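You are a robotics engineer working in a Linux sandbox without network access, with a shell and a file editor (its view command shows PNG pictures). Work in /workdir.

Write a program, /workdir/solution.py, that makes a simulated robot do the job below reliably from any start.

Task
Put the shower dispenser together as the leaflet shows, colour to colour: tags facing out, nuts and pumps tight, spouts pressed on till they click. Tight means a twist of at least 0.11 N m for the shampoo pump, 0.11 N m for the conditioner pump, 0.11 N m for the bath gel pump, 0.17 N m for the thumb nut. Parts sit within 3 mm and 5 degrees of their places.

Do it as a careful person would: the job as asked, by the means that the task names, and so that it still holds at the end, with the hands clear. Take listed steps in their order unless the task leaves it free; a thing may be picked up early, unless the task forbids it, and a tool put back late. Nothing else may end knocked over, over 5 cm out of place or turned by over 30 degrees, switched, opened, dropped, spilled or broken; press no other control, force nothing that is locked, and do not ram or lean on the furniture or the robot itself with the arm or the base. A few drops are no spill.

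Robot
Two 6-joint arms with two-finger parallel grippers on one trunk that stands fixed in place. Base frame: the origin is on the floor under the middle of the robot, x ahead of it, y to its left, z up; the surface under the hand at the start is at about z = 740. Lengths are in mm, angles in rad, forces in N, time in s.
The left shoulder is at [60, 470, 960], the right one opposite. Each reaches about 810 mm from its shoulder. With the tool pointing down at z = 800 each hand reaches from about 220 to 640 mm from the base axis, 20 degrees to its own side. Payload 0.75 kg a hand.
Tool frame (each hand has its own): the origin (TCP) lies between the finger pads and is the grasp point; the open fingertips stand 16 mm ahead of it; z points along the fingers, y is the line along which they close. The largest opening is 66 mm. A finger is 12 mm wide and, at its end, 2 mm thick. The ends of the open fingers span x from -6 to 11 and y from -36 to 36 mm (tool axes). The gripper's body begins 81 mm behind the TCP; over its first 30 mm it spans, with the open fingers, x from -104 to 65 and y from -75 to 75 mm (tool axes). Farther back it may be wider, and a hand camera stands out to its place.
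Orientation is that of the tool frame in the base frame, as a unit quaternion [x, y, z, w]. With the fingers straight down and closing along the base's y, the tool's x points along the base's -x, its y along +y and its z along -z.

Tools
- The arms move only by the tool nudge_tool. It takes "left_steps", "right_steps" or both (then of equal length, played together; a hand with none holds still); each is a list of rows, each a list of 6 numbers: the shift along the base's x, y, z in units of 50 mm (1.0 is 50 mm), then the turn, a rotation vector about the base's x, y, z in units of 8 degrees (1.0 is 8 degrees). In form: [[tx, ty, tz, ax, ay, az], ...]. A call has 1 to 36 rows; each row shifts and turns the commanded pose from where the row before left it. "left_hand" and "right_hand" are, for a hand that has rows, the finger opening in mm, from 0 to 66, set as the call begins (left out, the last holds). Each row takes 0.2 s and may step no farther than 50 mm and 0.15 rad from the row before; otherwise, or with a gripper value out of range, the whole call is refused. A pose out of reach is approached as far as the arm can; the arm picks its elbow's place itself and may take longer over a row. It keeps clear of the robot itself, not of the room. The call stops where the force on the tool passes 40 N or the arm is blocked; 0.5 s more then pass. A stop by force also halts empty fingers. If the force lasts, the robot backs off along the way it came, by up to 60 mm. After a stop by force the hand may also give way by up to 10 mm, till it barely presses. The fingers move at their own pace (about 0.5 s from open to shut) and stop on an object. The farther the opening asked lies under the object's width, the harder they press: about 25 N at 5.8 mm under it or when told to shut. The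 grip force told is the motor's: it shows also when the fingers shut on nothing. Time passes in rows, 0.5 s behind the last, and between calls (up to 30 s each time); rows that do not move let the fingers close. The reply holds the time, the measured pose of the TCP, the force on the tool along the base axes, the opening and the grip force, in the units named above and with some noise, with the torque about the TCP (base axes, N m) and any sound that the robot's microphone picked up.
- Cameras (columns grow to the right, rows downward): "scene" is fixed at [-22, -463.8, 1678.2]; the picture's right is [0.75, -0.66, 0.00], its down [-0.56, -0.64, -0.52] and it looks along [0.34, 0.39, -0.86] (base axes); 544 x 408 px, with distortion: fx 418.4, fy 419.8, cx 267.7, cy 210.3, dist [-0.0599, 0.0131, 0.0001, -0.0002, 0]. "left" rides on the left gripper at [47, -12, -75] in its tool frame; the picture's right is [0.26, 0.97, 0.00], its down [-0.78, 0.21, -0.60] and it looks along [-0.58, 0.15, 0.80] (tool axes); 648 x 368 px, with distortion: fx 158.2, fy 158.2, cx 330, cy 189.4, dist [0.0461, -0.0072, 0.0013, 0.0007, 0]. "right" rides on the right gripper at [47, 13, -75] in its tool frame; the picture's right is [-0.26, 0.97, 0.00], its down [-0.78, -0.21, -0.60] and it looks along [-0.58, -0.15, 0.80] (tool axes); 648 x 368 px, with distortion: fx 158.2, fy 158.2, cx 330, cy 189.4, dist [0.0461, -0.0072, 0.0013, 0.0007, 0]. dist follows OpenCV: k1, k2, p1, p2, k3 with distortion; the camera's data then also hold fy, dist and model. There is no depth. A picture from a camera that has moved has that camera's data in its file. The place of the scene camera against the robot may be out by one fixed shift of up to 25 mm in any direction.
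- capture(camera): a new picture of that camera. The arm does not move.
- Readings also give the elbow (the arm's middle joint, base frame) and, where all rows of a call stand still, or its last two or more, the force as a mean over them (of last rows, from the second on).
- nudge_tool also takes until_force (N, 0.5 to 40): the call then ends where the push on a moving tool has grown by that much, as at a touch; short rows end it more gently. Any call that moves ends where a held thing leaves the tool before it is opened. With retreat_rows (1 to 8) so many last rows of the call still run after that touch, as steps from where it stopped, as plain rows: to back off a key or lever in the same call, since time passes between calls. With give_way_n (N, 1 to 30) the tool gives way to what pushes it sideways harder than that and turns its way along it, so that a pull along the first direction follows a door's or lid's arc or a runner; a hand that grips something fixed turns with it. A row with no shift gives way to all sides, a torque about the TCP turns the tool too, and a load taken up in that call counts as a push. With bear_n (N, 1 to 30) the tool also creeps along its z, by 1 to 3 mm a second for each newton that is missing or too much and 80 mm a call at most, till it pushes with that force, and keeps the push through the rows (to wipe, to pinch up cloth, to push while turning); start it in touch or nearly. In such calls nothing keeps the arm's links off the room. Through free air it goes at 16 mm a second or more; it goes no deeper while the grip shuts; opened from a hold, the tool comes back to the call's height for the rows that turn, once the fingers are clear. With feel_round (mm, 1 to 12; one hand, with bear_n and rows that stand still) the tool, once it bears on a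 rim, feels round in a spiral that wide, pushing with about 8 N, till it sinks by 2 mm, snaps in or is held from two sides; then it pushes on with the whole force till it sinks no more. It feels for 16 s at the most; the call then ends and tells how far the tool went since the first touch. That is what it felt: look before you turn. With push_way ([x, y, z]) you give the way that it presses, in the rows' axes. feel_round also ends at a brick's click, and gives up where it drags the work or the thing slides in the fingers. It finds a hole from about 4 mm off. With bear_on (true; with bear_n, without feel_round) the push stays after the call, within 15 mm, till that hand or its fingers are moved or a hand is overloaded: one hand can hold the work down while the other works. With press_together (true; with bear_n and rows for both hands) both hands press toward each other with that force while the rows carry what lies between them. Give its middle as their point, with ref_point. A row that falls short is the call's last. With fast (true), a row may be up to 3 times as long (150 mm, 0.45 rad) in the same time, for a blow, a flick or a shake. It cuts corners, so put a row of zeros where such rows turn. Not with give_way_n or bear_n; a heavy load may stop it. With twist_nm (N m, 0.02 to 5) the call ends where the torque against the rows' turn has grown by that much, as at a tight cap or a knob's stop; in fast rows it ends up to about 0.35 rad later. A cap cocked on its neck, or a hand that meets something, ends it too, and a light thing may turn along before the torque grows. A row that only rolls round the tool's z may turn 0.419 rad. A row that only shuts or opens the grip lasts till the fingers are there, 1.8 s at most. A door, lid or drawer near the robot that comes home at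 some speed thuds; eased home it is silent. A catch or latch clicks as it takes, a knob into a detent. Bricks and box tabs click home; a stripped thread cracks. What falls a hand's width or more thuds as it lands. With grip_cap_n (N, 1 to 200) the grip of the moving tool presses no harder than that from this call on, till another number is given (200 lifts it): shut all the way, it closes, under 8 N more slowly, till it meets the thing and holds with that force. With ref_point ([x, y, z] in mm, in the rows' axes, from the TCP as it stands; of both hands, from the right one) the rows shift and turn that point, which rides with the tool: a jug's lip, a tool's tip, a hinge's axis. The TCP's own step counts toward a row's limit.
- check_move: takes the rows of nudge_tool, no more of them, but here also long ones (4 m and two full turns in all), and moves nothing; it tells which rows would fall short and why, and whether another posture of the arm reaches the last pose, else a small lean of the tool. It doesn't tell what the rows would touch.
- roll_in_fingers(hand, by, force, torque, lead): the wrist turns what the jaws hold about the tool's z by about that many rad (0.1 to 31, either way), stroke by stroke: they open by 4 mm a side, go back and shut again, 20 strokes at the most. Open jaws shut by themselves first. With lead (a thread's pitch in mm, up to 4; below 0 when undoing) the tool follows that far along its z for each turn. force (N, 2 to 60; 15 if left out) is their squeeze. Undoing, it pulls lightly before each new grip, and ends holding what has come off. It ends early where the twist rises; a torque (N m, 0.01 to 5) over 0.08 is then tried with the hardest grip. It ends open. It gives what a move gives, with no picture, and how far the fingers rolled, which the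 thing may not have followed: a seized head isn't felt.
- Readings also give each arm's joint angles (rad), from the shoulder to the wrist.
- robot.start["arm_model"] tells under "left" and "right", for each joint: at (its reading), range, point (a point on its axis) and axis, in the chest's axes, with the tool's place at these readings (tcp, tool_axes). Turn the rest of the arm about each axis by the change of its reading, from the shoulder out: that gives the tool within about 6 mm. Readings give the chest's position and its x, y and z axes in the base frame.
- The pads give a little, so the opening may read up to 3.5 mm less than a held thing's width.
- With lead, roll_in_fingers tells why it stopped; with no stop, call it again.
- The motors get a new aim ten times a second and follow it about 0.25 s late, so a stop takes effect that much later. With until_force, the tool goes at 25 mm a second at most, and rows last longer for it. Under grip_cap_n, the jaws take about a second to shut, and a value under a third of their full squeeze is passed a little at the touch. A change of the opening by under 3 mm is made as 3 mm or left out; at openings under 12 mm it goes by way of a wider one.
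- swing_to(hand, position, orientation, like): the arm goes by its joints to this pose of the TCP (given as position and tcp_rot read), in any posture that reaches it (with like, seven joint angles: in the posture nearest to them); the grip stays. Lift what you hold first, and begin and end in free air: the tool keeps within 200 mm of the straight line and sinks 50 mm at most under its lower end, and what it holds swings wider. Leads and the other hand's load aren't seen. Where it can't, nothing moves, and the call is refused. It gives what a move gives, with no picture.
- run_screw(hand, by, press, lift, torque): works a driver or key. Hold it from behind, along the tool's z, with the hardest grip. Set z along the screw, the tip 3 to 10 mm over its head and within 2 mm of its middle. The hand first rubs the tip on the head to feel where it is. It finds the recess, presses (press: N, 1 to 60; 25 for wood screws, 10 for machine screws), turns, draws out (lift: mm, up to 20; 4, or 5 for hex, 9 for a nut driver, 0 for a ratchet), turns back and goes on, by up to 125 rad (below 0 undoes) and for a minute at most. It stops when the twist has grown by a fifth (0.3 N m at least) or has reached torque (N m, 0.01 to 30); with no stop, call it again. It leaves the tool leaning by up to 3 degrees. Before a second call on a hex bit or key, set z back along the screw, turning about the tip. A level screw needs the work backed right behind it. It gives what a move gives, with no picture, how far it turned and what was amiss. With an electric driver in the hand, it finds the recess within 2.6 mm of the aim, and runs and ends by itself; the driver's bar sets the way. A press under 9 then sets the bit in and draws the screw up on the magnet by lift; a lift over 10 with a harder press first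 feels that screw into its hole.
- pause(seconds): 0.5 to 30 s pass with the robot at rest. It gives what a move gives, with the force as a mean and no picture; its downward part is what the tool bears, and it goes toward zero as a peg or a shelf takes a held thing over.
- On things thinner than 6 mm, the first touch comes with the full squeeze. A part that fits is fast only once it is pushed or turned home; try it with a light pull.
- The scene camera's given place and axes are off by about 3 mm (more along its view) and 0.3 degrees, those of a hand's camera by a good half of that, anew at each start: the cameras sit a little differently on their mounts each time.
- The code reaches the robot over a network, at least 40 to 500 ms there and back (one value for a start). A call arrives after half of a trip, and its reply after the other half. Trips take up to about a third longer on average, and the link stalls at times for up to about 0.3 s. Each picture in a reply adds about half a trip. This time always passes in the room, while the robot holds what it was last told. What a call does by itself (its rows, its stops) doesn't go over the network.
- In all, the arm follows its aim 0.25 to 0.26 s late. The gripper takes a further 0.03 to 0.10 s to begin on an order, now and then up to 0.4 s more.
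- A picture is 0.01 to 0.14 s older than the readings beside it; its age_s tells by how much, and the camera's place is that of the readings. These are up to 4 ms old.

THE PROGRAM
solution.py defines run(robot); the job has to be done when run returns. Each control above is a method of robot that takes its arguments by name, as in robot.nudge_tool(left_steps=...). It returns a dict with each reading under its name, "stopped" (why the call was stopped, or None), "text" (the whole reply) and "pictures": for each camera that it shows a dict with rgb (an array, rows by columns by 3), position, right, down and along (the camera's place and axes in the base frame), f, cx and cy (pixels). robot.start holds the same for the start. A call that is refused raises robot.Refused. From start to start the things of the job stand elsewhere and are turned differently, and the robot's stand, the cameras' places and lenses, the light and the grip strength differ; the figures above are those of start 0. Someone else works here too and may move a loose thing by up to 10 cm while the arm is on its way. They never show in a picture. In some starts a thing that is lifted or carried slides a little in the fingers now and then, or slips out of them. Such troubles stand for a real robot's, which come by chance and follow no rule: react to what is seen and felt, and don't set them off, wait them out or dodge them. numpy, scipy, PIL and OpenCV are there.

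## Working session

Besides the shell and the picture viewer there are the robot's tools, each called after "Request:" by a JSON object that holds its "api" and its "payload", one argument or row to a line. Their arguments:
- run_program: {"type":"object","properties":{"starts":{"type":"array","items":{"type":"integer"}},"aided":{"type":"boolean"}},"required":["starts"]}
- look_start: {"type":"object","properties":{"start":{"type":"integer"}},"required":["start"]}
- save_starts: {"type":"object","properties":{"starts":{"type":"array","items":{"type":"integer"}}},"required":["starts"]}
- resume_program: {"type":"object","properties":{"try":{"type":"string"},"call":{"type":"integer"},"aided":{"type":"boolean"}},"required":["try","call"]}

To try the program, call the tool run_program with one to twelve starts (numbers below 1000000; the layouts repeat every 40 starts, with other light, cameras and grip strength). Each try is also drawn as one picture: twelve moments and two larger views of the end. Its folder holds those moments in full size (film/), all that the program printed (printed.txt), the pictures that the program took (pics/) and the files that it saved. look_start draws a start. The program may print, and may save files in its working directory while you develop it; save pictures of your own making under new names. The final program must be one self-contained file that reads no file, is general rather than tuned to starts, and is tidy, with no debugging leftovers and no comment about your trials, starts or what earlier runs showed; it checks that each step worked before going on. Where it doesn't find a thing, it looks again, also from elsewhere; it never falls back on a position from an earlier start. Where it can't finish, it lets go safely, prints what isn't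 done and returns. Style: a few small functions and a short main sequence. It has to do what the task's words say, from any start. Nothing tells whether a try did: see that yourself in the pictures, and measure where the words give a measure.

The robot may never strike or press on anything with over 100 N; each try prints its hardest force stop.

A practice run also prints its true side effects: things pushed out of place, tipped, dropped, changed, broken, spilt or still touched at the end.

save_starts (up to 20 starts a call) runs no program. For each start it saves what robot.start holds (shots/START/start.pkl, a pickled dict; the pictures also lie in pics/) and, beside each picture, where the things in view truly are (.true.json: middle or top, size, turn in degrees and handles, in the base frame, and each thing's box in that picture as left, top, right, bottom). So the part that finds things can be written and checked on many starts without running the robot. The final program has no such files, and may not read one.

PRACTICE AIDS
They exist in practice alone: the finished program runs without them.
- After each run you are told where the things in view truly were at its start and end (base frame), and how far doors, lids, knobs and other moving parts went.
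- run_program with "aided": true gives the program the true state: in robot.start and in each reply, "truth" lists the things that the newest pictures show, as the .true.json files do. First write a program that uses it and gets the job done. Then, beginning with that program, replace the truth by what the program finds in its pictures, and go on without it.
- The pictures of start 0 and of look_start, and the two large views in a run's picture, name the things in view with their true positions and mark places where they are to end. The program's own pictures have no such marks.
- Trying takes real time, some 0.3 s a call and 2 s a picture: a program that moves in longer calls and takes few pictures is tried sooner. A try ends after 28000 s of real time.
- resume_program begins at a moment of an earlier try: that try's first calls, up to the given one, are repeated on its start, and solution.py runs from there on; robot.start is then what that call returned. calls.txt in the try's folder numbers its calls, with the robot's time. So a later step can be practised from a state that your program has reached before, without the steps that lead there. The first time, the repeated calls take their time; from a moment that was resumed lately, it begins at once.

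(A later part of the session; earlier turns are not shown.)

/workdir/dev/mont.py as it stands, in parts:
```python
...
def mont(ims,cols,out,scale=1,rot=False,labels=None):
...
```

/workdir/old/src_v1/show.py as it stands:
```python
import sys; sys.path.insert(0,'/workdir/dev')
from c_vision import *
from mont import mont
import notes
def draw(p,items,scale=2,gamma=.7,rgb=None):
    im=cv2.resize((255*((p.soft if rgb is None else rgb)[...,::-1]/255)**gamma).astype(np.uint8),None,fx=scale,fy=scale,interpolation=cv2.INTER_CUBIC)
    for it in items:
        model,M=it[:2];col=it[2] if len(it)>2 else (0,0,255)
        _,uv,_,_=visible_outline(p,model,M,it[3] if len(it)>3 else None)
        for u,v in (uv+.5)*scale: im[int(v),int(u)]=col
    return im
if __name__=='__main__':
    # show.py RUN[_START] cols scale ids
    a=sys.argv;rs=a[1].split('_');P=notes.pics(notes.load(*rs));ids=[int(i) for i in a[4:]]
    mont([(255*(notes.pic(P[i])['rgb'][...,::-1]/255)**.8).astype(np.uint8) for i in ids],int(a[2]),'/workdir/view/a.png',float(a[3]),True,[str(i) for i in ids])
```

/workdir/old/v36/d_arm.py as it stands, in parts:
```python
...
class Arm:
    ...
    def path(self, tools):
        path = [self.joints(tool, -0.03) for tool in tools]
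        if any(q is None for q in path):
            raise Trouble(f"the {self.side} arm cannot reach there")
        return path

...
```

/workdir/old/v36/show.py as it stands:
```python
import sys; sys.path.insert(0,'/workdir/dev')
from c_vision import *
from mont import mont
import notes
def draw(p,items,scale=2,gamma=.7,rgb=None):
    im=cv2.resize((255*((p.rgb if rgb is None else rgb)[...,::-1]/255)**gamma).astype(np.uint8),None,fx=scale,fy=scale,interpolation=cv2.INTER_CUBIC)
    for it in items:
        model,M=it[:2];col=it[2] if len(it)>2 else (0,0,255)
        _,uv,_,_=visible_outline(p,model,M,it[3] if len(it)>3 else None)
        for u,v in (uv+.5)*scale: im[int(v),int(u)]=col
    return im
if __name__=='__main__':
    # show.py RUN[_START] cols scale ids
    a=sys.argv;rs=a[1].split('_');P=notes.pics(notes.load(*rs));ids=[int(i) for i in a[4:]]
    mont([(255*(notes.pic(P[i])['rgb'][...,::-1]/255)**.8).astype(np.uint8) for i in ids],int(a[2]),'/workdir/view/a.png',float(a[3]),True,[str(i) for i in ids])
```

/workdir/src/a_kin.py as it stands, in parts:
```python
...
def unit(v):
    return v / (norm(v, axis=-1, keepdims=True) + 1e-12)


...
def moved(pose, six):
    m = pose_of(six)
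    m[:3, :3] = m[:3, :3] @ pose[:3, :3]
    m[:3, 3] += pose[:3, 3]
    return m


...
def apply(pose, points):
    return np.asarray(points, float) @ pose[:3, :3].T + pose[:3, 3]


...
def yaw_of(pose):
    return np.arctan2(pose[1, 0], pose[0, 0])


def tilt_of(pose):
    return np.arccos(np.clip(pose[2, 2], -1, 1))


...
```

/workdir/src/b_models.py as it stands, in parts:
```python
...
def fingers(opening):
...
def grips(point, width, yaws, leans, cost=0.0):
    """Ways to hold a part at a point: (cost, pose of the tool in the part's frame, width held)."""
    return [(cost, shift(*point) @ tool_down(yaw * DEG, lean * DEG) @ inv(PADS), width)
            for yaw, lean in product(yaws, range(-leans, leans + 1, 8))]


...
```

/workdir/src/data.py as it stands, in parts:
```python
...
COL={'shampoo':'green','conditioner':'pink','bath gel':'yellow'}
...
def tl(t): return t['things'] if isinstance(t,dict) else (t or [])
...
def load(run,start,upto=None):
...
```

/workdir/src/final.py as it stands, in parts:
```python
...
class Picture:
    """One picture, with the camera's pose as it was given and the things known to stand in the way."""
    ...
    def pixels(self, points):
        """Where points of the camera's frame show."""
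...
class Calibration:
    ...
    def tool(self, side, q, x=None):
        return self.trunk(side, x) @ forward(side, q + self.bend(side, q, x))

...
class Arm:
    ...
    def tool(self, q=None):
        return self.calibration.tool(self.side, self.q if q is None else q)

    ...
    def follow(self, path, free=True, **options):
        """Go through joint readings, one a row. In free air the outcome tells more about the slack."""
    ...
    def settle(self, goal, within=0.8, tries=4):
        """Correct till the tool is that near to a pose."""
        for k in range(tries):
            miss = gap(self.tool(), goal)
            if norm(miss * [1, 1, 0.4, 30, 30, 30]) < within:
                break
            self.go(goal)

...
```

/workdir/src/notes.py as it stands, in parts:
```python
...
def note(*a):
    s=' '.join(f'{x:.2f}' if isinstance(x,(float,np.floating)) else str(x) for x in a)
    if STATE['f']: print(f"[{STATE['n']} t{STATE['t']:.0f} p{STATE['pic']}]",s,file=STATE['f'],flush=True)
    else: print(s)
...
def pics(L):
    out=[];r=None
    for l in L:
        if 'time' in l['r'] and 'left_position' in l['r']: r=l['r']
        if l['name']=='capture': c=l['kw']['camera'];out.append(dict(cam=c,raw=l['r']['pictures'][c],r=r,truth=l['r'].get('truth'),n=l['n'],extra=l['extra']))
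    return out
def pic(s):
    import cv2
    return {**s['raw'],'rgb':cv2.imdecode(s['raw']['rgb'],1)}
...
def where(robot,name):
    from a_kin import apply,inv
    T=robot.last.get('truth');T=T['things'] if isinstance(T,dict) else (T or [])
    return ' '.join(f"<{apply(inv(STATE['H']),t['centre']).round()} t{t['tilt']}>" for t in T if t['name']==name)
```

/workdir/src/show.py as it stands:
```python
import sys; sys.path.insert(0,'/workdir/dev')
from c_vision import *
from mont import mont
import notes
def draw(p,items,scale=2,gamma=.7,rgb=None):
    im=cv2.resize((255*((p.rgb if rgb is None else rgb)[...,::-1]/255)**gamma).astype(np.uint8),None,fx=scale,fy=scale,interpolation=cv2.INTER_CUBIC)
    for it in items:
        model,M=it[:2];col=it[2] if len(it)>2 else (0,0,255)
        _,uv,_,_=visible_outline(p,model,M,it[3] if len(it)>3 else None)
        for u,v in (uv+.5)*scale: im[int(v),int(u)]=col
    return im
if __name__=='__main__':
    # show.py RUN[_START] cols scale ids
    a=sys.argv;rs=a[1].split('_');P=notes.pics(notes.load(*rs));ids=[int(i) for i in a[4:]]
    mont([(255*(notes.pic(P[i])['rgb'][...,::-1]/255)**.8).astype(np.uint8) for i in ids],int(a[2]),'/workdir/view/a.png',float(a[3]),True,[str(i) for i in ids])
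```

View /workdir/start0/pics/000_scene.png

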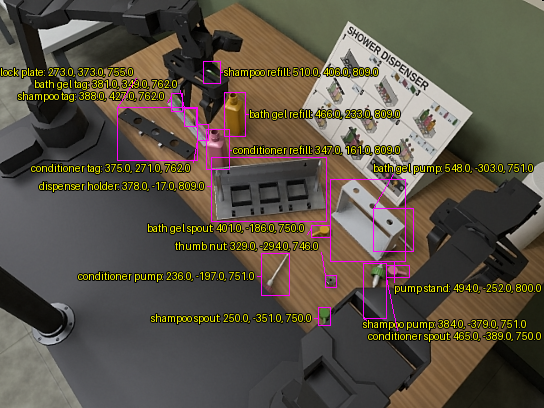

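```bash
cd /workdir/src; export OMP_NUM_THREADS=1 OPENBLAS_NUM_THREADS=1; cat data.py | head -40; cat > gr.py <<'F'
from data import *
from show import draw,mont
import glob
KIND={'tag':Tag,'refill':Refill,'plate':Plate,'nut':Nut,'pump':Pump,'spout':Spout}
@lru_cache(None)
def thing(name):
    k=name.split()[-1];p=name[:-len(k)-1]
    return KIND[k](name,None,*([COL[p]] if p in COL else []))
def grips_of(run,s):
    d=f'/workdir/runs/{run:03d}_start{s}';f=open(d+'/grips.pkl','rb');G=[]
    try:
        while 1: G.append(pickle.load(f))
    except EOFError: pass
    P=notes.pics(notes.load(run,s))
    for g in G:
        x=P[g['pic']];p=Picture(notes.pic(x));p.screens=[(fingers(round(g['opening'])),inv(g['mount']))];g['p']=p;g['truth']=tl(x['truth']);g['thing']=thing(g['name']);g['s']=s
    return G
def crop(g,poses,scale=3,size=(150,130)):
    p=g['p'];cols=[(0,255,0),(0,0,255),(255,0,0)]
    im=draw(p,[(g['thing'].model,inv(g['mount'])@M,c) for M,c in zip(poses,cols)]+[(p.screens[0][0],p.screens[0][1],(0,255,255),[])],scale)
    u,v=(p.pixels(apply(inv(g['mount']),(0,0,14)))*scale).astype(int);w,h=size[0]*scale//2,size[1]*scale//2
    return im[v-h:v+h,u-w:u+w]
if __name__=='__main__':
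    ims=[];lab=[]
    for a in sys.argv[2:]:
        s,ids=a.split(':');G={g['pic']:g for g in grips_of(int(sys.argv[1]),int(s))}
        for i in ids.split(','): g=G[int(i)];ims.append(crop(g,[g['prior'],g['post']]));lab.append(f'{s}:{i}')
    mont(ims,3,'/workdir/view/a.png',1,True,lab)
F
python3 gr.py 36 84:32,33 42:37 90:32,33 46:44
```

```text
import sys; sys.path.insert(0,'/workdir/dev')
from e_plan import *
import notes,pickle
COL={'shampoo':'green','conditioner':'pink','bath gel':'yellow'}
OTHER={}
def tl(t): return t['things'] if isinstance(t,dict) else (t or [])
def true_pose(t):
    k=t['name'].split()[-1];o={'holder':shift(z=-69),'refill':shift(z=-69),'tag':shift(z=-17),'plate':shift(z=-3),'nut':shift(z=-6),'pump':shift(z=37),'spout':shift(0,13,-10),'stand':shift(z=-60)}[k]
    return shift(*t['centre'])@turn(2,t['yaw']*DEG)@turn(0,t['tilt']*DEG*(t['tilt']>20))@o
@lru_cache(None)
def true_model(name):
    k=name.split()[-1];c=COL.get(name[:-len(k)-1]);f=globals()[k+'_shape'];return Model(f(c) if c else f(),2.5 if k=='holder' else 1.2)
class FakeArm:
    def __init__(s,side,cal): s.side=side;s.calibration=cal
def jq(side,r): return np.delete(r[side+"_joint angles"],2)*([1]*6 if side=="right" else [-1,1,1,-1,1,-1])
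def load(run,start,upto=None):
    S=notes.pics(notes.load(run,start))[:upto];cal=Calibration();arms={s:FakeArm(s,cal) for s in('left','right')};P=[];T={}
    for s in S:
        p=Picture(notes.pic(s));p.cam=s['cam'];p.r=s['r'];P.append(p);p.truth=tl(s['truth'])
        for t in p.truth:
            if t['name'].split()[-1] in('holder','refill','tag','plate','nut','pump','spout'): T[(t['name'],*t['centre'])]=t
            elif t['name'] not in OTHER: OTHER[t['name']]=t
    for side,a in arms.items():
        m=[inv(forward(side,jq(side,p.r)))@p.given for p in P if p.cam==side]
        if m: a.mount=moved(m[0],np.median([gap(m[0],x) for x in m],0))
    for p in P:
        if p.cam!='scene':
            p.arm=arms[p.cam];p.q=inverse(p.cam,p.given@inv(p.arm.mount));p.opening=p.r[p.cam+'_gripper_width'];p.screens=[(fingers(round(p.opening)),inv(p.arm.mount))]
    return P,list(T.values()),cal,arms
def calibrated(run,start):
    P,T,cal,arms=load(run,start);import os;f=f'/workdir/view/cal_{run}_{start}.npy'
    if os.path.exists(f): cal.x=np.load(f)
    else:
        H=true_pose([t for t in T if 'holder' in t['name']][0]);cal.loosen_holder(.5,H)
        for side,a in arms.items():
            ps=[p for p in P if p.cam==side]
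            for p in (ps[0],ps[5],ps[6],ps[7]):
                fit=Fit([(p,np.eye(4),[])],fingers(round(p.opening)),inv(cal.mount(a)),[1.5]*3+[.003]*3,(10,6,4,3,2));cal.learn(lambda x:inv(cal.mount(a,x)),fit)
            for k,p in enumerate(ps[6:]+ps[:6]):
                p.screens=[(fingers(round(p.opening)),inv(cal.mount(a)))];ex=lambda x:inv(cal.camera(p,x))@cal.holder(x);wide=k<3
```

View /workdir/view/a.png

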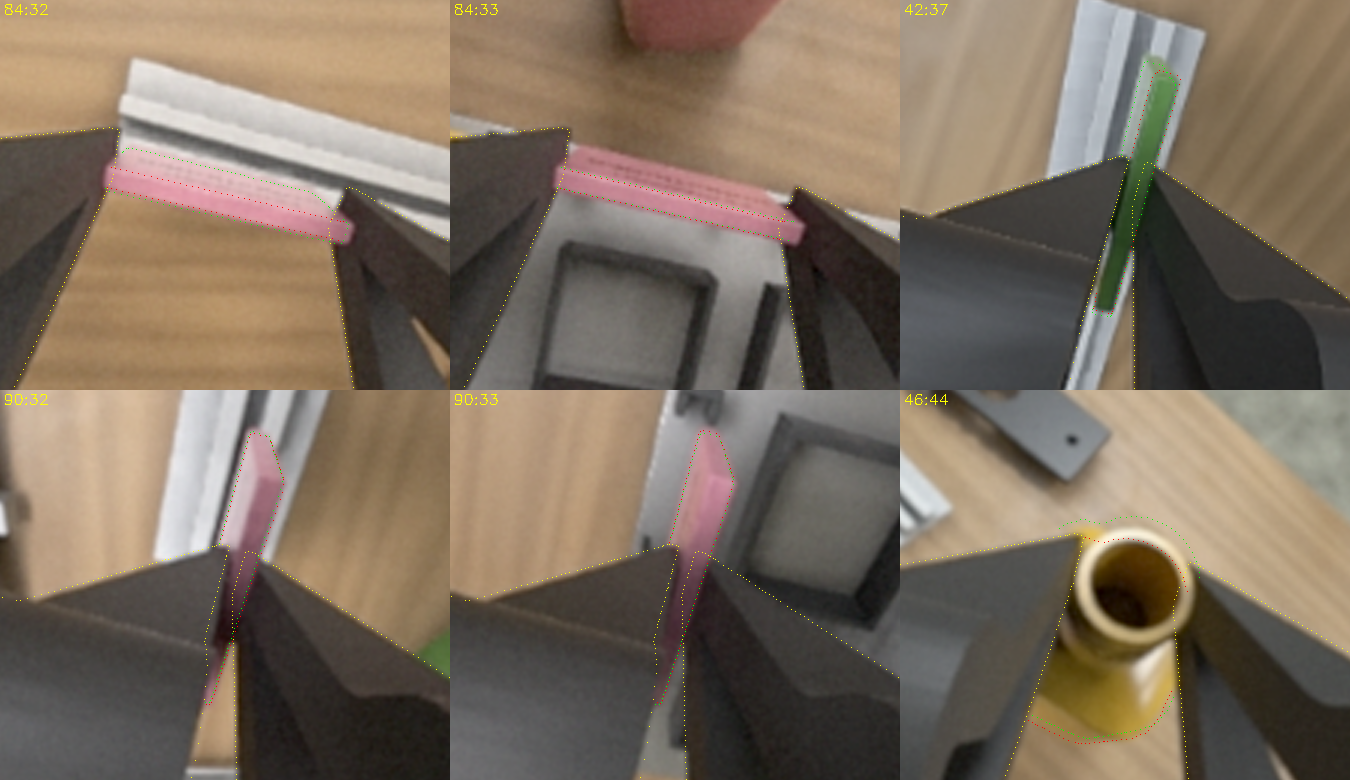

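```bash
cd /workdir/src; export OMP_NUM_THREADS=1 OPENBLAS_NUM_THREADS=1; cat > gr2.py <<'F'
from gr import *
def err(g,M):
    c=[t for t in g['truth'] if t['name']==g['name']]
    if not c: return None
    H=g['H'];L=inv(g['holder'])@g['tool']@M;e=apply(L,notes.OFF[g['name'].split()[-1]]);t=min(c,key=lambda t:norm(apply(inv(H),t['centre'])-e))
    d=apply(inv(H),t['centre'])-e;m=360/len(g['thing'].alike) if not isinstance(g['thing'],Tag) else 180
    y=(t['yaw']-(yaw_of(H)+yaw_of(L))/DEG+m/2)%m-m/2
    return np.r_[d,y if m>50 and t['tilt']<30 else 0,t['tilt']-tilt_of(L)/DEG]
def episodes(run,S):
    for s in S:
        G=grips_of(run,s);ep=[]
        for g in G:
            if ep and abs(g['prior']-ep[-1]['post']).max()>1e-6: yield ep;ep=[]
            ep.append(g)
        yield ep
def f(e): return '-' if e is None else ' '.join(f'{x:4.1f}' for x in e[:3])+f' y{e[3]:.0f} t{e[4]:.0f}'
if __name__=='__main__':
  R=[]
  for ep in episodes(36,(40,42,46,48,84,90)):
    if len(ep)<2: continue
    a,b=ep[:2];P=a['prior']
    R.append(f"{a['name'].split()[-1]:6s} {a['s']}:{a['pic']} w{a['opening']:.0f} l{180-tilt_of(b['tool'])/DEG:.0f} | pick {f(err(a,P))} | hov {f(err(b,P))} | post {f(err(b,b['post']))}")
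  print('\n'.join(sorted(R)))
F
python3 gr2.py
```

```text
nut    40:60 w23 l8 | pick -1.2 -1.4 -2.5 y0 t-0 | hov -0.7  0.1 -1.1 y0 t1 | post -0.5  0.0 -1.2 y0 t1
nut    40:64 w23 l17 | pick -2.1 -2.5 -1.6 y0 t-0 | hov  0.4 -0.7 -0.9 y0 t0 | post  0.6 -1.0 -1.0 y0 t0
nut    42:63 w24 l40 | pick  0.9 -0.2 -2.1 y0 t1 | hov  0.1  0.6 -1.6 y0 t1 | post  0.1  0.6 -1.4 y0 t1
nut    42:70 w23 l0 | pick  2.6 -0.7 -1.6 y0 t-0 | hov  1.5  0.5 -1.8 y0 t-0 | post  0.8  0.8 -1.9 y0 t-0
nut    48:57 w23 l39 | pick -1.1 -0.0 -1.9 y0 t-0 | hov -1.0  0.4 -2.2 y0 t0 | post -0.9  0.4 -1.8 y0 t0
nut    48:61 w24 l1 | pick -3.1 -0.4  0.2 y0 t1 | hov -2.4  0.0 -0.4 y0 t0 | post -1.4  1.3 -2.4 y0 t-0
nut    90:60 w23 l40 | pick -0.8 -1.5  0.4 y0 t-0 | hov -1.8 -0.4 -4.3 y0 t5 | post -1.2  0.2 -0.3 y0 t5
nut    90:68 w22 l24 | pick  1.0 -3.3  0.1 y0 t1 | hov  1.9 -3.1  1.0 y0 t0 | post  2.3 -4.4 -0.4 y0 t1
plate  40:56 w43 l15 | pick -2.2  0.1 -0.5 y-0 t-1 | hov  1.2  0.2 -1.2 y0 t0 | post  0.7  0.4 -0.9 y-0 t1
plate  42:58 w43 l1 | pick -0.0  1.6 -0.7 y0 t-0 | hov  1.0 -0.8 -1.0 y0 t0 | post  0.5 -0.7 -1.2 y0 t0
plate  48:53 w43 l0 | pick -2.2 -0.3  0.4 y0 t-0 | hov -1.9 -0.5 -0.6 y-0 t-0 | post -0.5 -0.3 -0.7 y0 t-0
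plate  90:56 w43 l7 | pick -5.8  1.5 -0.3 y-1 t-1 | hov  3.0  0.1 -0.5 y0 t-1 | post  0.6 -0.2 -0.5 y0 t-0
pump   40:72 w32 l64 | pick  0.5  0.4 -2.1 y0 t0 | hov -2.6  2.4 -1.6 y0 t-1 | post -1.6  1.7 -2.4 y0 t1
pump   40:81 w31 l49 | pick -3.1 -1.0 -1.1 y0 t1 | hov -0.7  1.4 -3.1 y0 t-1 | post -2.0  1.9 -1.4 y0 t-0
pump   40:87 w32 l56 | pick  3.4 -2.4 -1.8 y0 t1 | hov  0.1  0.0 -4.7 y0 t1 | post  0.1 -1.0 -4.4 y0 t1
pump   42:74 w32 l55 | pick  0.1  4.4 -4.0 y0 t-3 | hov -0.6  3.3  0.9 y0 t1 | post -0.5  2.6 -0.1 y0 t2
pump   42:78 w32 l73 | pick -1.4  5.9 -2.0 y0 t1 | hov  1.1  1.2 -2.7 y0 t-1 | post  1.2  1.6 -2.2 y0 t-1
pump   42:83 w32 l79 | pick -2.4  3.0 -1.4 y0 t1 | hov -0.7  4.4  1.2 y0 t1 | post  0.4  4.0  1.1 y0 t0
pump   48:65 w32 l41 | pick -1.4 -1.3 -2.0 y0 t3 | hov -3.0  2.8 -2.6 y0 t2 | post -1.9  1.2 -4.1 y0 t2
pump   90:73 w6 l55 | pick -10.2  3.7 -3.4 y0 t3 | hov  0.3  0.3 -7.4 y0 t2 | post -0.9 -1.8 -7.5 y0 t2
refill 40:41 w46 l34 | pick  1.0 -3.5  0.1 y0 t-1 | hov  1.8 -0.0  0.5 y-1 t-1 | post -0.5 -0.2 -1.4 y-0 t1
refill 40:48 w46 l9 | pick  0.7  1.6  0.5 y-0 t0 | hov -0.1  1.1  0.9 y0 t0 | post  0.6  1.1 -0.2 y-0 t0
refill 40:52 w46 l0 | pick  1.1  0.3  0.5 y-1 t0 | hov -0.3  0.9  0.9 y-1 t1 | post  0.3  0.8 -0.2 y-0 t1
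refill 42:44 w45 l24 | pick -0.3  1.6  0.4 y1 t-1 | hov  0.2  1.3 -0.6 y0 t-0 | post -0.4  1.5 -0.9 y-1 t-0
refill 42:48 w46 l9 | pick -0.3  4.2 -0.2 y-0 t0 | hov  1.7 -1.1 -0.5 y-1 t-0 | post  0.6 -0.9 -0.4 y-1 t1
refill 42:52 w46 l40 | pick -1.1 -0.4 -0.9 y1 t-1 | hov -2.4  0.4 -1.3 y0 t0 | post -0.7  0.4 -0.8 y0 t0
refill 46:44 w22 l49 | pick  2.3  0.3  0.2 y-7 t0 | hov  0.1 -0.5 -1.1 y-8 t-1 | post  2.5  0.4  5.2 y-8 t-1
refill 48:41 w46 l17 | pick  3.7  2.1 -0.4 y-1 t0 | hov  2.2 -0.0 -0.6 y-1 t-0 | post  0.7  0.2  0.1 y0 t0
refill 48:45 w46 l8 | pick  0.9  0.4  0.4 y-0 t-1 | hov  0.2 -0.2 -0.2 y-1 t-0 | post  0.1 -0.0 -0.6 y0 t-0
refill 48:49 w46 l1 | pick  1.0 -0.4  0.2 y3 t-1 | hov -0.6  0.0 -0.7 y3 t0 | post -0.4  0.2 -0.4 y1 t1
refill 90:44 w46 l25 | pick -0.7  4.1  0.6 y0 t-0 | hov  1.7  0.3 -4.5 y0 t-0 | post  0.7 -0.2  1.1 y0 t0
refill 90:48 w46 l1 | pick -0.2  2.7 -0.0 y0 t-1 | hov -0.6  0.3 -0.8 y-0 t0 | post -0.3 -0.2 -0.9 y-0 t0
refill 90:52 w46 l0 | pick -0.8  1.4  0.1 y-0 t-0 | hov -0.0  0.5 -0.1 y-0 t1 | post  0.4  0.0 -0.5 y-0 t1
spout  40:92 w23 l16 | pick  1.0 -1.3 -0.5 y1 t-0 | hov  1.1 -0.4 -1.4 y1 t0 | post  1.6 -0.6 -0.6 y0 t0
spout  40:95 w23 l1 | pick -1.5  0.3 -2.7 y1 t0 | hov  0.0  0.6 -3.0 y1 t0 | post  0.8  0.2 -0.9 y1 t0
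spout  40:98 w23 l24 | pick -4.3  0.5 -0.3 y1 t1 | hov -0.7  2.5  0.2 y2 t1 | post -0.0  0.0  1.3 y2 t-0
tag    40:27 w3 l32 | pick  2.9 -0.6 -1.7 y-0 t0 | hov  1.8  2.0  0.6 y0 t1 | post  1.6  2.0  0.3 y-0 t1
tag    40:32 w3 l9 | pick  3.0  0.3 -0.9 y-0 t0 | hov  0.4  0.9 -1.0 y-1 t0 | post  0.1  1.0 -1.2 y-1 t1
tag    40:37 w3 l0 | pick  4.7 -0.2 -2.7 y-1 t-0 | hov  0.6  1.9 -2.3 y-1 t-0 | post  0.2  2.0 -2.4 y-1 t-0
tag    42:27 w3 l8 | pick -1.7 -0.3 -1.5 y0 t-1 | hov -1.1 -1.5 -1.0 y-0 t1 | post  0.5 -1.4 -1.8 y-0 t1
tag    42:32 w3 l0 | pick -3.8  0.5 -1.3 y0 t-0 | hov -2.5  0.5 -1.2 y0 t-0 | post -0.9  0.4 -1.9 y-0 t-0
tag    42:37 w3 l16 | pick -0.4 -1.9 -2.5 y-0 t-1 | hov -0.2 -1.0 -1.3 y-0 t0 | post -0.6 -2.3  1.2 y1 t9
tag    46:30 w4 l1 | pick  0.1 -0.8  0.3 y0 t-1 | hov -0.3 -0.9  0.3 y-0 t-0 | post -0.5 -0.6  0.1 y0 t1
tag    46:35 w4 l24 | pick -0.6  0.1 -0.3 y-0 t-1 | hov -0.2 -0.0 -0.5 y0 t0 | post  0.9  0.3 -0.0 y-0 t1
tag    46:40 w4 l0 | pick  0.8  0.7  0.0 y-0 t0 | hov -0.8 -0.0 -0.7 y-0 t-0 | post -0.8  0.4 -0.2 y-1 t-0
tag    48:27 w4 l8 | pick -1.0  0.9 -1.1 y-0 t-0 | hov -1.9 -1.2 -1.2 y-0 t1 | post -1.0 -1.0 -1.1 y-0 t-0
tag    48:32 w4 l8 | pick -1.1 -0.3 -0.7 y-0 t-0 | hov -1.9  0.6 -1.3 y-0 t-0 | post -0.9  0.9 -1.0 y-1 t-0
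tag    48:37 w4 l0 | pick -0.7 -0.1 -0.6 y-0 t-1 | hov -1.7  0.5 -2.0 y-0 t-0 | post -1.2  0.7 -1.9 y-0 t-0
tag    84:27 w3 l0 | pick  0.7 -0.2 -0.7 y-0 t-0 | hov  0.4  0.3 -0.5 y-0 t-0 | post  0.2  0.2 -0.9 y-0 t-0
tag    84:32 w49 l27 | pick -1.4 -0.3  0.1 y-0 t-0 | hov -0.9 -1.4  0.5 y0 t-0 | post -1.0 -4.6  8.5 y0 t10
tag    90:27 w3 l17 | pick -0.5  1.2 -2.2 y-0 t-0 | hov -0.8 -1.5  0.0 y-0 t-1 | post -0.5 -1.6 -0.2 y-0 t-1
tag    90:32 w3 l1 | pick -0.8  0.9 -2.0 y0 t0 | hov -0.5 -0.3 -1.5 y-0 t0 | post -0.2 -0.5 -2.0 y-0 t1
tag    90:40 w3 l0 | pick  0.1  2.5 -3.2 y-1 t-0 | hov -0.7  1.4 -2.4 y-1 t-0 | post -0.1  1.2 -2.5 y-1 t-0
```

```bash
cd /workdir/src; export OMP_NUM_THREADS=1 OPENBLAS_NUM_THREADS=1; for s in 40 42 48 90; do echo -n "$s: "; grep -E "=====|ledge|down" ../runs/036_start$s/notes.txt | awk '/=====/{printf "| %s ", $(NF-2)} /ledge/{printf "%s", ($6=="1.50"? " "int($5)":":"s")} END{print ""}'; done
cat > hook1.py <<'F'
import g_job,notes
from g_job import *
old=g_job.pass_ledge
def pass_ledge(arm,tool0,ledge):
    if ledge>50: return old(arm,tool0,ledge)
    def rep(*a): note(*a,gap(tool0@arm.in_hand,arm.tool()@arm.in_hand)[:3],notes.where(arm.robot,arm.held.name))
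    P=tool0@arm.in_hand;G=inv(arm.in_hand);u=np.r_[unit(P[:2,3]-SHOULDER[arm.side][:2]),0];v=np.cross(UP,u)
    def at(d,z,tilt=0): return moved(P,np.r_[d+z*UP,-v*tilt*DEG])@G
    def h(): return (arm.tool()@arm.in_hand-P)[2,3]
    c=np.array([-1.2,-1.5,0])*0
    note('u',u)
    for sgn,tilt in ((1,6),(-1,6),(1,0)):
      for du,dv in ((0,0),(0,2),(0,-2),(0,4),(0,-4),(2,1),(-2,-1)):
        d=c+du*u+dv*v
        arm.go(at(d,ledge+8),15)
        arm.go(at(d-4*u*sgn,ledge+7,tilt*sgn),15)
        arm.settle(at(d-4*u*sgn,ledge+6.5,tilt*sgn),1)
        arm.go(at(d-4*u*sgn,ledge+3,tilt*sgn),3,3);z=h()
        arm.follow(arm.path([at(d+k*u*sgn,z,tilt*sgn) for k in np.arange(-4,5.1,1)]),-3*UP+.5*u*sgn);z1=h()
        arm.follow(arm.path([at(d+5*u*sgn,z1-1,tilt*sgn*k) for k in (.75,.5,.25,0)]),-3*UP)
        rep(sgn,tilt,du,dv,round(z,1),round(z1,1))
    raise SystemError
g_job.pass_ledge=pass_ledge
F
echo '{"ck":"/workdir/runs/036_start42/ck_450.pkl","hook":"hook1"}' > cfg.json
```

```text
40: | tag  14:| tag  14:| tag  14:| refill  20:| refill  20:| refill  20:| plate  24: 16:| nut  5:ss| nut  5:| pump  116: 7:ssss| pump  116: 7:s| pump  116:s 7: 116: 7:sssss| spout  9:| spout  9:| spout  9:
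42: | tag  14:| tag  14:| tag  14: 14: 14: 14:| refill  20:| refill  20:| refill  20:| plate  24: 16: 24: 16:| nut  5:| nut  5:| pump  116: 7:sssss| pump  116: 7:sssss 116: 7:| pump  116: 7:sssss 116: 7:sssss
48: | tag  14:s| tag  14:| tag  14:| refill  20:s| refill  20:| refill  20:| plate  24: 16:| nut  5:s| nut  5:| pump  116: 7:sssss 116: 7:sssss
90: | tag  14:| tag  14:ssss 14:sss 14: 14:ssss| tag  14:| refill  20:| refill  20:s| refill  20:s| plate  24: 16:s| nut  5:sssss 5:sssss| nut  5:s| pump  116: 7:sssss 116: 7:sssss
```

Request:
{"api": "resume_program", "payload": {
  "try": "036_start42",
  "call": 450,
  "aided": true
}}

```text
start 42: the program ran to its end; ended at 1160 s after 133 calls; force stops 0; side effects: dp pump pink is still touched; picture: runs/038_start42/film.png
truly, at the start (base frame, mm): dispenser holder middle [382.0, 5.0, 809.0], turned -101.0 degrees; shampoo refill middle [597.0, 69.0, 809.0], turned -163.0 degrees; shampoo tag middle [347.0, 398.0, 762.0], turned -78.0 degrees; conditioner refill middle [463.0, 492.0, 809.0], turned 117.0 degrees; conditioner tag middle [380.0, 245.0, 762.0], turned -78.0 degrees; bath gel refill middle [527.0, 331.0, 809.0], turned 145.0 degrees; bath gel tag middle [363.0, 322.0, 762.0], turned -78.0 degrees; lock plate middle [236.0, 309.0, 755.0], turned -89.0 degrees; shampoo pump middle [574.0, -332.0, 751.0], turned 14.0 degrees; shampoo spout middle [287.0, -232.0, 750.0], turned 1.0 degrees; conditioner pump middle [477.0, -370.0, 751.0], turned -100.0 degrees; conditioner spout middle [400.0, -319.0, 750.0], turned -42.0 degrees; bath gel pump middle [554.0, -136.0, 751.0], turned 71.0 degrees; bath gel spout middle [513.0, -55.0, 750.0], turned -74.0 degrees; thumb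 nut middle [240.0, -5.0, 746.0], turned 88.0 degrees; thumb nut middle [397.0, -253.0, 746.0], turned -177.0 degrees
truly, at the end (base frame, mm): dispenser holder middle [389.0, -15.0, 809.0], turned -105.0 degrees; shampoo refill middle [412.0, 56.0, 817.0], turned 165.0 degrees; shampoo tag middle [369.0, 72.0, 767.0], turned -131.0 degrees; conditioner refill middle [394.0, -16.0, 817.0], turned -13.0 degrees; conditioner tag middle [344.0, -4.0, 765.0], turned -105.0 degrees; bath gel refill middle [375.0, -89.0, 817.0], turned -105.0 degrees; bath gel tag middle [326.0, -76.0, 765.0], turned -105.0 degrees; lock plate middle [393.0, -17.0, 864.0], turned 76.0 degrees; shampoo pump middle [412.0, 56.0, 835.0], turned 90.0 degrees; shampoo spout middle [287.0, -232.0, 750.0], turned 1.0 degrees; conditioner pump middle [395.0, -16.0, 841.0], turned 87.0 degrees; conditioner spout middle [400.0, -319.0, 750.0], turned -42.0 degrees; bath gel pump middle [554.0, -136.0, 751.0], turned 71.0 degrees; bath gel spout middle [513.0, -55.0, 750.0], turned -74.0 degrees; thumb nut middle [361.0, -140.0, 873.0], turned -55.0 degrees; thumb nut middle [426.0, 108.0, 873.0], turned -93.0 degrees
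```

```bash
cd /workdir; sed -n '/ u /,$p' runs/038*/notes.txt | head -23 | cut -d' ' -f4-
```

```text
u [0.59 0.8  0.  ]
settle 0 [-0.51 -0.71  0.23  0.18  0.37  0.15]
1 6 0 0 10.20 7.50 [1.76 1.46 2.2 ] <[ -1.   7. 102.] t1>
settle 2 [-0.43 -0.22 -0.56 -0.31  0.11  0.06]
1 6 0 2 8.90 2.70 [1.88 1.22 1.33] <[ -2.   7. 101.] t1>
settle 1 [-0.11 -0.   -0.08 -0.35  0.44  0.12]
1 6 0 -2 8.70 3.70 [2.79 1.19 1.01] <[ -2.   7. 101.] t1>
settle 3 [-0.43  0.47 -0.46 -0.1   0.08  0.2 ]
1 6 0 4 8.40 1.00 [1.47 1.6  0.13] <[ -2.   6. 101.] t1>
settle 1 [ 0.09 -0.79  1.32  0.07  0.25 -0.16]
1 6 0 -4 8.40 8.40 [6.82 0.03 6.95] <[ -2.   7. 109.] t6>
settle 0 [ 0.07  0.2  -0.45  0.15 -0.05 -0.01]
1 6 2 1 7.80 2.00 [ 3.95  1.17 -0.89] <[ -2.   7. 101.] t1>
settle 0 [-0.21  0.08 -1.88 -0.64  0.24  0.12]
1 6 -2 -1 6.70 6.40 [ 2.19  1.06 -0.81] <[ -2.   6. 101.] t0>
settle 0 [ 0.22 -0.31  0.62 -0.3   0.24  0.17]
-1 6 0 0 6.10 7.00 [-2.73 -3.43  3.49] <[  3.   4. 106.] t2>
settle 0 [-0.29  0.08 -0.37 -0.35  0.01 -0.03]
-1 6 0 2 6.90 8.00 [-4.45 -1.25  7.63] <[  0.   2. 109.] t2>
settle 0 [ 0.22 -0.5   0.13 -0.46 -0.1   0.19]
-1 6 0 -2 7.00 7.10 [-2.   -3.35  4.29] <[  2.   6. 106.] t3>
settle 1 [-0.39  0.47 -0.87 -0.08 -0.    0.18]
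-1 6 0 4 6.70 8.00 [-5.15 -0.9   7.54] <[  0.   2. 110.] t3>
```

```bash
cd /workdir; sed -n '/ u /,$p' runs/038*/notes.txt | grep -v settle | sed -n 13,22p | cut -d' ' -f4-
```

```text
-1 6 0 -4 7.20 7.70 [-0.59 -3.84  5.3 ] <[  2.   8. 107.] t4>
-1 6 2 1 7.00 6.80 [-2.41 -0.    7.94] <[ -1.   5. 110.] t4>
-1 6 -2 -1 7.00 7.60 [-3.25 -3.26  5.24] <[  2.   6. 107.] t4>
1 0 0 0 6.60 -0.90 [ 2.61  1.02 -1.01] <[ -2.   7. 101.] t0>
1 0 0 2 7.00 7.20 [2.26 2.66 7.1 ] <[ -4.   6. 109.] t1>
1 0 0 -2 6.80 -0.60 [ 4.01  0.62 -1.11] <[ -2.   7. 101.] t1>
1 0 0 4 7.40 7.30 [0.47 4.56 7.2 ] <[ -5.   5. 109.] t1>
1 0 0 -4 6.90 -0.60 [ 4.11  0.66 -0.73] <[ -2.   7. 101.] t1>
1 0 2 1 6.90 7.20 [ 4.05  1.2  -0.63] <[ -2.   7. 101.] t1>
1 0 -2 -1 7.30 -0.60 [ 2.8   1.37 -0.55] <[ -2.   6. 101.] t1>
```

```bash
cd /workdir/src; echo '{}' > cfg.json; export OMP_NUM_THREADS=1 OPENBLAS_NUM_THREADS=1; python3 tr.py 36 40 428 470 | cut -c1-170; python3 tr.py 36 90 395 420 | cut -c1-170; python3 tr.py 36 42 222 240 | cut -c1-170;  python3 tr.py 36 42 280 314 | cut -c1-170; python3 show.py 36_40 2 1 75 76 79 80
```

```text
[431 p74] stroke 0.14 True 31.90 [0.8 0.8 1.5 0.0 -0.9] [-0.36, 0.15, 0.0]  <0 -0 0 y-150 t0>
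[432 p74] screwed 2.00 TRUE [0.1 -0.2 0. ] yaw -150 tilt 0 
[433 p74] ===== shampoo pump real 674 <282 -301 -84 y150 t83>
[433 p74] chose shampoo pump right 10.94 6 [315.1 24.2 878. ] 88.00 
[435 p75] locate shampoo pump 0.89 179 [2.9 -0.1 -1.7 0.2 -0.6 0.3] TRUE [-1. -1.5 -1.9] yaw 90 tilt 83 
[439 p75] grasp 6 13.30 33.30 [-0.6 0.9 0.0 -0.3 -0.2 0.0] <283 -301 -83 y152 t84>
[439 p75] TROUBLE the fingers did not shut as they should 
[441 p75] chose shampoo pump right 13.41 6 [315.1 24.2 878. ] 88.00 <283 -301 -84 y152 t83>
[443 p76] locate shampoo pump 0.96 180 [0.0 0.6 -0.5 0.1 -0.7 1.9] TRUE [-0.4 -1.8 -0.9] yaw 92 tilt 83 
[447 p76] grasp 6 13.30 32.20 [-1.1 -0.1 -0.4 -0.1 -0.3 0.0] 
[447 p76] TROUBLE the fingers did not shut as they should 
[449 p76] chose shampoo pump right 12.10 6 [315.1 24.2 878. ] 88.00 
[451 p77] locate shampoo pump 0.92 184 [0.5 0.4 -0.4 -0.3 0.5 0.7] TRUE [-1. -2.2 -0.9] yaw 92 tilt 83 
[451 p77] chose shampoo pump right 13.66 33 [275.6 -130.6 760. ] 17.01 
[453 p78] locate shampoo pump 0.98 213 [0.4 -0.5 0.6 -0.0 0.2 -0.3] TRUE [-1.4 -2.1 -1.6] yaw 92 tilt 83 
[460 p78] grasp 33 31.30 32.70 [1.3 2.9 -0.2 -0.7 -0.0 0.5] <284 -303 -83 y146 t83>
[462 p79] in hand shampoo pump 0.75 190 [-2.1 1.2 1.1 -0.4 -2.4 4.6] <283 -303 -33 y146 t83>
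[465 p79] set down [0.6 -1.0 0.8 -0.0 -0.0 0.1] <21 -144 -79 y79 t90>
[467 p79] chose shampoo pump right 4.54 33 [315.1 24.2 878. ] 48.00 <20 -138 -84 y78 t83>
[469 p80] locate shampoo pump 0.89 230 [2.5 4.0 0.1 -1. -1.1 -1.6 ] TRUE [-0.7 -0.4 -1.7] yaw 23 tilt 83 
[396 p70] stroke 0.22 True 22.90 [-0.3 0.7 -1.5 0.2 -0.0] [-0.07, 0.13, -0.1]  <-1 0 -0 y-179 t0>
[397 p70] screwed 6.05 TRUE [-0.5 0.3 -0.5] yaw -179 tilt 0 
[398 p70] ===== conditioner pump real 541 <1 217 -84 y39 t83>
[398 p70] chose conditioner pump right 9.03 6 [376.3 16.4 878. ] 56.00 
[400 p71] locate conditioner pump 0.95 166 [2.6 -3.2 0.6 -0.5 0.6 0.0] TRUE [-6.2 2.4 -1.8] yaw 90 tilt 83 
[404 p71] grasp 6 13.70 33.50 [-0.7 -1.3 0.9 -0.0 -0.5 -0.3] <1 218 -83 y39 t84>
[404 p71] TROUBLE the fingers did not shut as they should 
[406 p71] chose conditioner pump right 8.96 6 [376.3 16.4 878. ] 56.00 <1 218 -84 y39 t83>
[408 p72] locate conditioner pump 0.95 166 [0.9 -0.1 0.3 -0.9 1.2 0.6] TRUE [-6.2 2.9 -1.1] yaw 90 tilt 83 
[412 p72] grasp 6 6.30 32.70 [-1.4 0.2 0.3 -0.2 -0.4 -0.3] <-3 218 -83 y40 t83>
[414 p73] in hand conditioner pump 0.56 18 [0.8 0.0 0.4 -0.0 0.6 -0.2 ] <-1 217 -36 y40 t83>
[416 p74] in hand conditioner pump 0.75 24 [-0.1 0.1 0.1 -0.0 0.6 -0.1] <-1 -3 135 y-180 t3>
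[416 p74] hover TRUE [0.3 -1.2 -7. ] yaw 91 tilt 3 
[225 p59] ledge 24.00 1.50 [-0.2 0.7 12.8 0.6 0.2 -0.3] <1 0 13 y-180 t0>
[231 p59] ledge 16.50 1.50 [0.9 0.2 10.4 0.0 -0.2 0.1] <1 1 11 y-180 t3>
[232 p59] down [1.2 0.3 9.0 -0.2 -0.1 0.1] <1 1 9 y-180 t4>
[233 p59] TROUBLE the lock plate does not go down 
[234 p59] chose lock plate left 0.96 44.50 [385.5 2.2 861.5 ] 0.36 <1 0 51 y-180 t4>
[236 p60] in hand lock plate 0.85 398 [0.2 -0. -0.4 0.0 -3.3 -0.0] <1 -1 46 y-180 t4>
[236 p60] hover TRUE [-0.5 -0.6 -0.3] yaw -180 tilt 4 
[238 p60] ledge 24.00 1.50 [-1.2 0.3 18.5 0.2 0.1 -0.2] <0 -1 18 y-180 t0>
[282 p65] stroke 5.49 False 22.70 [3.3 1.3 1.0 -0.4 -0.4] [0.1, 0.16, 0.0]  <0 -1 4 y163 t0>
[286 p65] stroke 5.49 False 22.90 [1.5 1.7 1.1 -0.3 -0.2] [0.13, 0.17, 0.0]  <-1 2 3 y-158 t0>
[291 p65] stroke 1.39 True 23.70 [0.3 1.9 -2.1 0.1 0.3] [-0.13, -0.15, -0.0]  <-0 1 3 y121 t0>
[295 p65] stroke 0.88 False 22.70 [-0.1 0.1 -2.2 -0.1 -0.0] [0.23, 0.28, 0.0]  <-0 1 3 y70 t0>
[299 p65] stroke 2.69 True 22.90 [-0.5 2.6 -2.2 0.0 0.1] [0.07, -0.02, -0.0]  <-0 1 2 y-76 t0>
[303 p65] stroke 0.88 False 23.50 [-0.8 -0.2 -0.6 -0.2 -0.0] [-0.13, 0.14, 0.0]  <-0 1 2 y-127 t0>
[307 p65] stroke 5.48 False 23.00 [1.2 1.9 -1.7 0.0 -0.4 ] [0.0, 0.16, -0.0]  <-0 -0 1 y-84 t0>
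[310 p65] TROUBLE the thumb nut is not between the fingers <-0 -1 1 y-155 t0>
[312 p65] screw left 0.00 5.50 
[314 p66] holder unseen 0.10 41 422 
[314 p66] TROUBLE the holder is not where it was 
```

View /workdir/view/a.png

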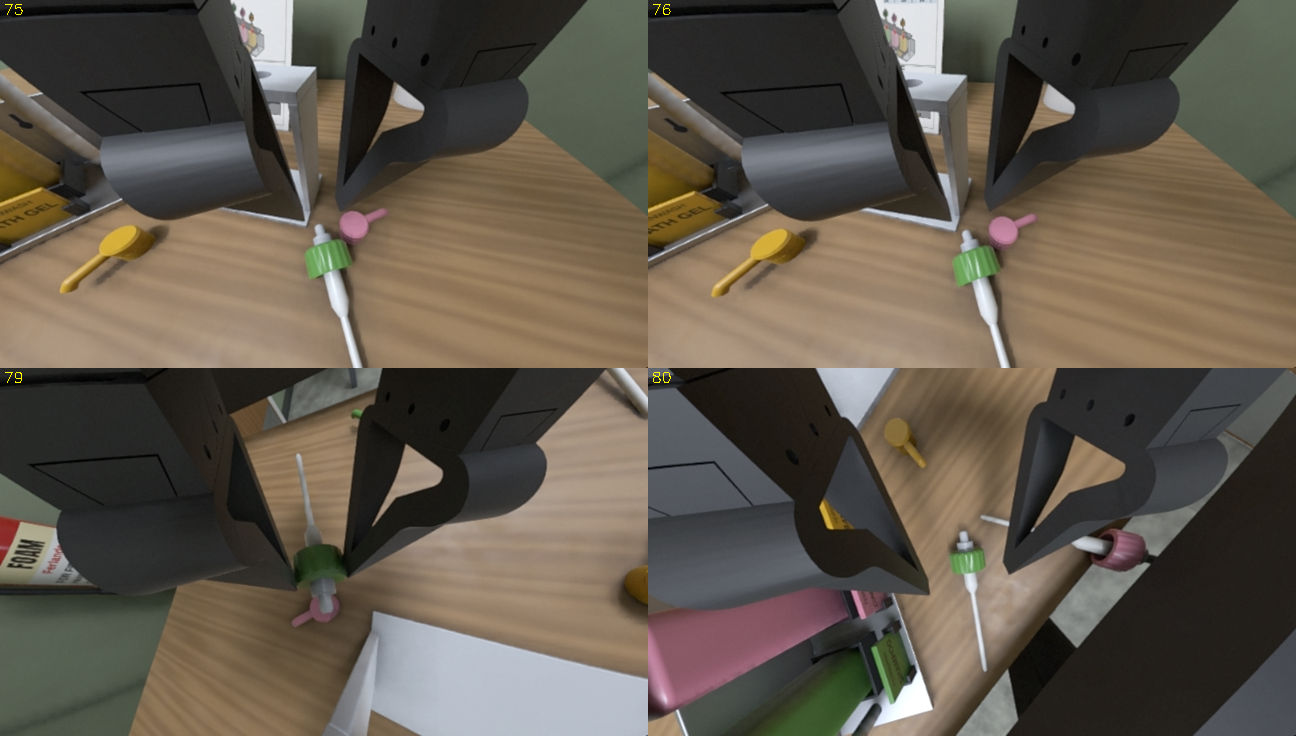

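```bash
cd /workdir/src; export OMP_NUM_THREADS=1 OPENBLAS_NUM_THREADS=1; cat > raw.py <<'F'
# raw.py RUN START a b side name: call by call, tool reading and the thing's true place
from data import *
run,s,a,b=map(int,sys.argv[1:5]);side,name=sys.argv[5:7];L=notes.load(run,s)
for n in range(a,b+1):
    l=L[n];r=l['r']
    if side+'_position' not in r: continue
    p=np.array(r[side+'_position']);T=tl(r.get('truth'));c=sorted([t for t in T if t['name']==name],key=lambda t:norm(t['centre']-p))[:1];H=[t for t in T if 'holder' in t['name']]
    print(n,len(l['kw'].get(side+'_steps',[])),p.round(1),r[side+'_gripper_width'],np.round(r[side+'_wrist_force']).astype(int),*[(*map(int,t['centre']),int(t['yaw'])) for t in c+H],(r['stopped'] or '')[:20])
F
python3 raw.py 36 42 270 311 left "thumb nut"
```

```text
271 5 [412.8 126.8 885.4] 34.1 [ 1 -1  2] (411, 129, 879, -76) (382, 5, 809, -101) 
272 1 [412.4 126.8 885.1] 34.1 [-2  1 -1] (411, 129, 879, -76) (382, 5, 809, -101) 
273 2 [413.1 127.5 885.4] 23.5 [ 1 -1  1] (411, 129, 879, -76) (382, 5, 809, -101) 
274 16 [415.  129.2 884.7] 23.5 [ 4 -3  0] (412, 129, 879, -32) (382, 5, 809, -101) 
275 2 [415.3 127.5 884.5] 33.4 [ 4 -3  1] (412, 129, 879, -32) (382, 5, 809, -101) 
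276 16 [412.3 126.8 887.1] 33.4 [ 1 -1  0] (412, 129, 879, -32) (382, 5, 809, -101) 
277 2 [413.5 127.4 887. ] 23.4 [-2  1  0] (412, 129, 879, -32) (382, 5, 809, -101) 
278 16 [414.9 129.  886.2] 23.4 [ 3 -1  2] (413, 129, 878, 16) (382, 5, 809, -101) 
279 2 [415.  128.3 886.3] 34.2 [0 0 0] (413, 129, 878, 15) (382, 5, 809, -101) 
280 16 [412.  127.  886.8] 34.2 [ 0 -1  0] (413, 129, 878, 15) (382, 5, 809, -101) 
281 2 [413.4 128.2 886.8] 22.7 [-2  2  0] (412, 129, 878, 15) (382, 5, 809, -101) 
282 16 [415.2 129.1 886.2] 22.7 [3 0 0] (413, 129, 877, 61) (383, 5, 809, -102) 
283 2 [415.5 127.5 885.7] 33.8 [ 4 -4  0] (413, 129, 877, 61) (383, 5, 809, -102) 
284 16 [411.8 127.8 886.8] 33.8 [-3  3 -2] (413, 129, 877, 61) (383, 5, 809, -102) 
285 2 [413.5 129.2 887. ] 23.0 [2 0 2] (412, 130, 877, 57) (382, 5, 809, -101) 
286 16 [413.4 129.5 886.2] 22.9 [-2  4  0] (413, 130, 876, 101) (382, 5, 809, -101) 
287 2 [413.7 128.2 886.3] 33.9 [ 2 -2  0] (413, 130, 876, 101) (382, 5, 809, -101) 
288 16 [413.4 125.9 889.1] 33.9 [0 0 0] (413, 130, 876, 101) (382, 5, 809, -101) 
289 2 [411.2 128.4 883.2] 33.9 [0 1 2] (413, 130, 876, 101) (382, 5, 809, -101) 
290 2 [412.3 129.6 883. ] 23.7 [1 0 1] (412, 130, 876, 100) (382, 5, 809, -101) 
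291 16 [412.3 129.7 883. ] 23.7 [-2  2  0] (412, 130, 876, 20) (382, 5, 809, -101) stopped in row 7 (le
292 2 [412.  129.4 883. ] 33.8 [ 0 -1  0] (412, 130, 876, 20) (382, 5, 809, -101) 
293 6 [412.6 128.  882.9] 33.8 [ 2 -2  1] (412, 130, 876, 20) (382, 5, 809, -101) 
294 2 [413.3 128.3 883.1] 22.7 [ 1 -1  2] (412, 130, 876, 20) (382, 5, 809, -101) 
295 23 [411.8 127.9 882.9] 22.7 [ 2 -2  7] (412, 130, 876, -31) (382, 5, 809, -101) 
296 2 [412.6 127.6 883. ] 33.9 [ 4 -4  6] (412, 130, 876, -31) (382, 5, 809, -101) 
297 5 [411.8 128.3 882.9] 33.8 [1 0 0] (412, 130, 876, -31) (382, 5, 809, -101) 
298 2 [412.5 128.8 882.9] 23.5 [ 2 -1  4] (412, 130, 876, -30) (382, 5, 809, -101) 
299 16 [411.4 130.4 882.9] 22.9 [0 1 0] (412, 130, 875, -177) (382, 5, 809, -101) stopped in row 10 (l
300 2 [411.4 130.3 882.9] 33.9 [ 0 -1  1] (412, 130, 875, -177) (382, 5, 809, -101) 
301 9 [412.6 127.6 884.7] 33.9 [ 2 -1  1] (412, 130, 875, -177) (382, 5, 809, -101) 
302 2 [413.3 127.9 884.6] 23.5 [ 3 -2  7] (412, 130, 875, -177) (382, 5, 809, -101) 
303 23 [411.1 127.5 884.4] 23.5 [-2  1  2] (412, 130, 875, 132) (382, 5, 809, -101) 
304 2 [411.5 126.6 884.1] 34.6 [ 2 -1 -1] (412, 130, 875, 132) (382, 5, 809, -101) 
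305 5 [411.3 127.6 884.4] 34.6 [-3  2 -1] (412, 130, 875, 132) (382, 5, 809, -101) 
306 2 [412.5 128.5 884.3] 23.0 [ 2 -2  6] (411, 130, 875, 131) (382, 5, 809, -101) 
307 16 [413.2 129.7 883.4] 23.0 [0 3 0] (411, 130, 874, 175) (382, 5, 809, -101) 
308 2 [413.8 128.8 883.5] 33.9 [ 3 -2  1] (411, 130, 874, 174) (382, 5, 809, -101) 
309 16 [411.7 128.9 884.7] 33.9 [-1  1  0] (425, 107, 874, 100) (388, -16, 809, -105) 
310 2 [412.7 128.1 884.6] 0.0 [ 4 -3  1] (425, 107, 874, 100) (388, -16, 809, -105) 
311 2 [413.  127.7 883.8] 9.9 [ 3 -3  0] (425, 107, 874, 100) (388, -16, 809, -105) 
```

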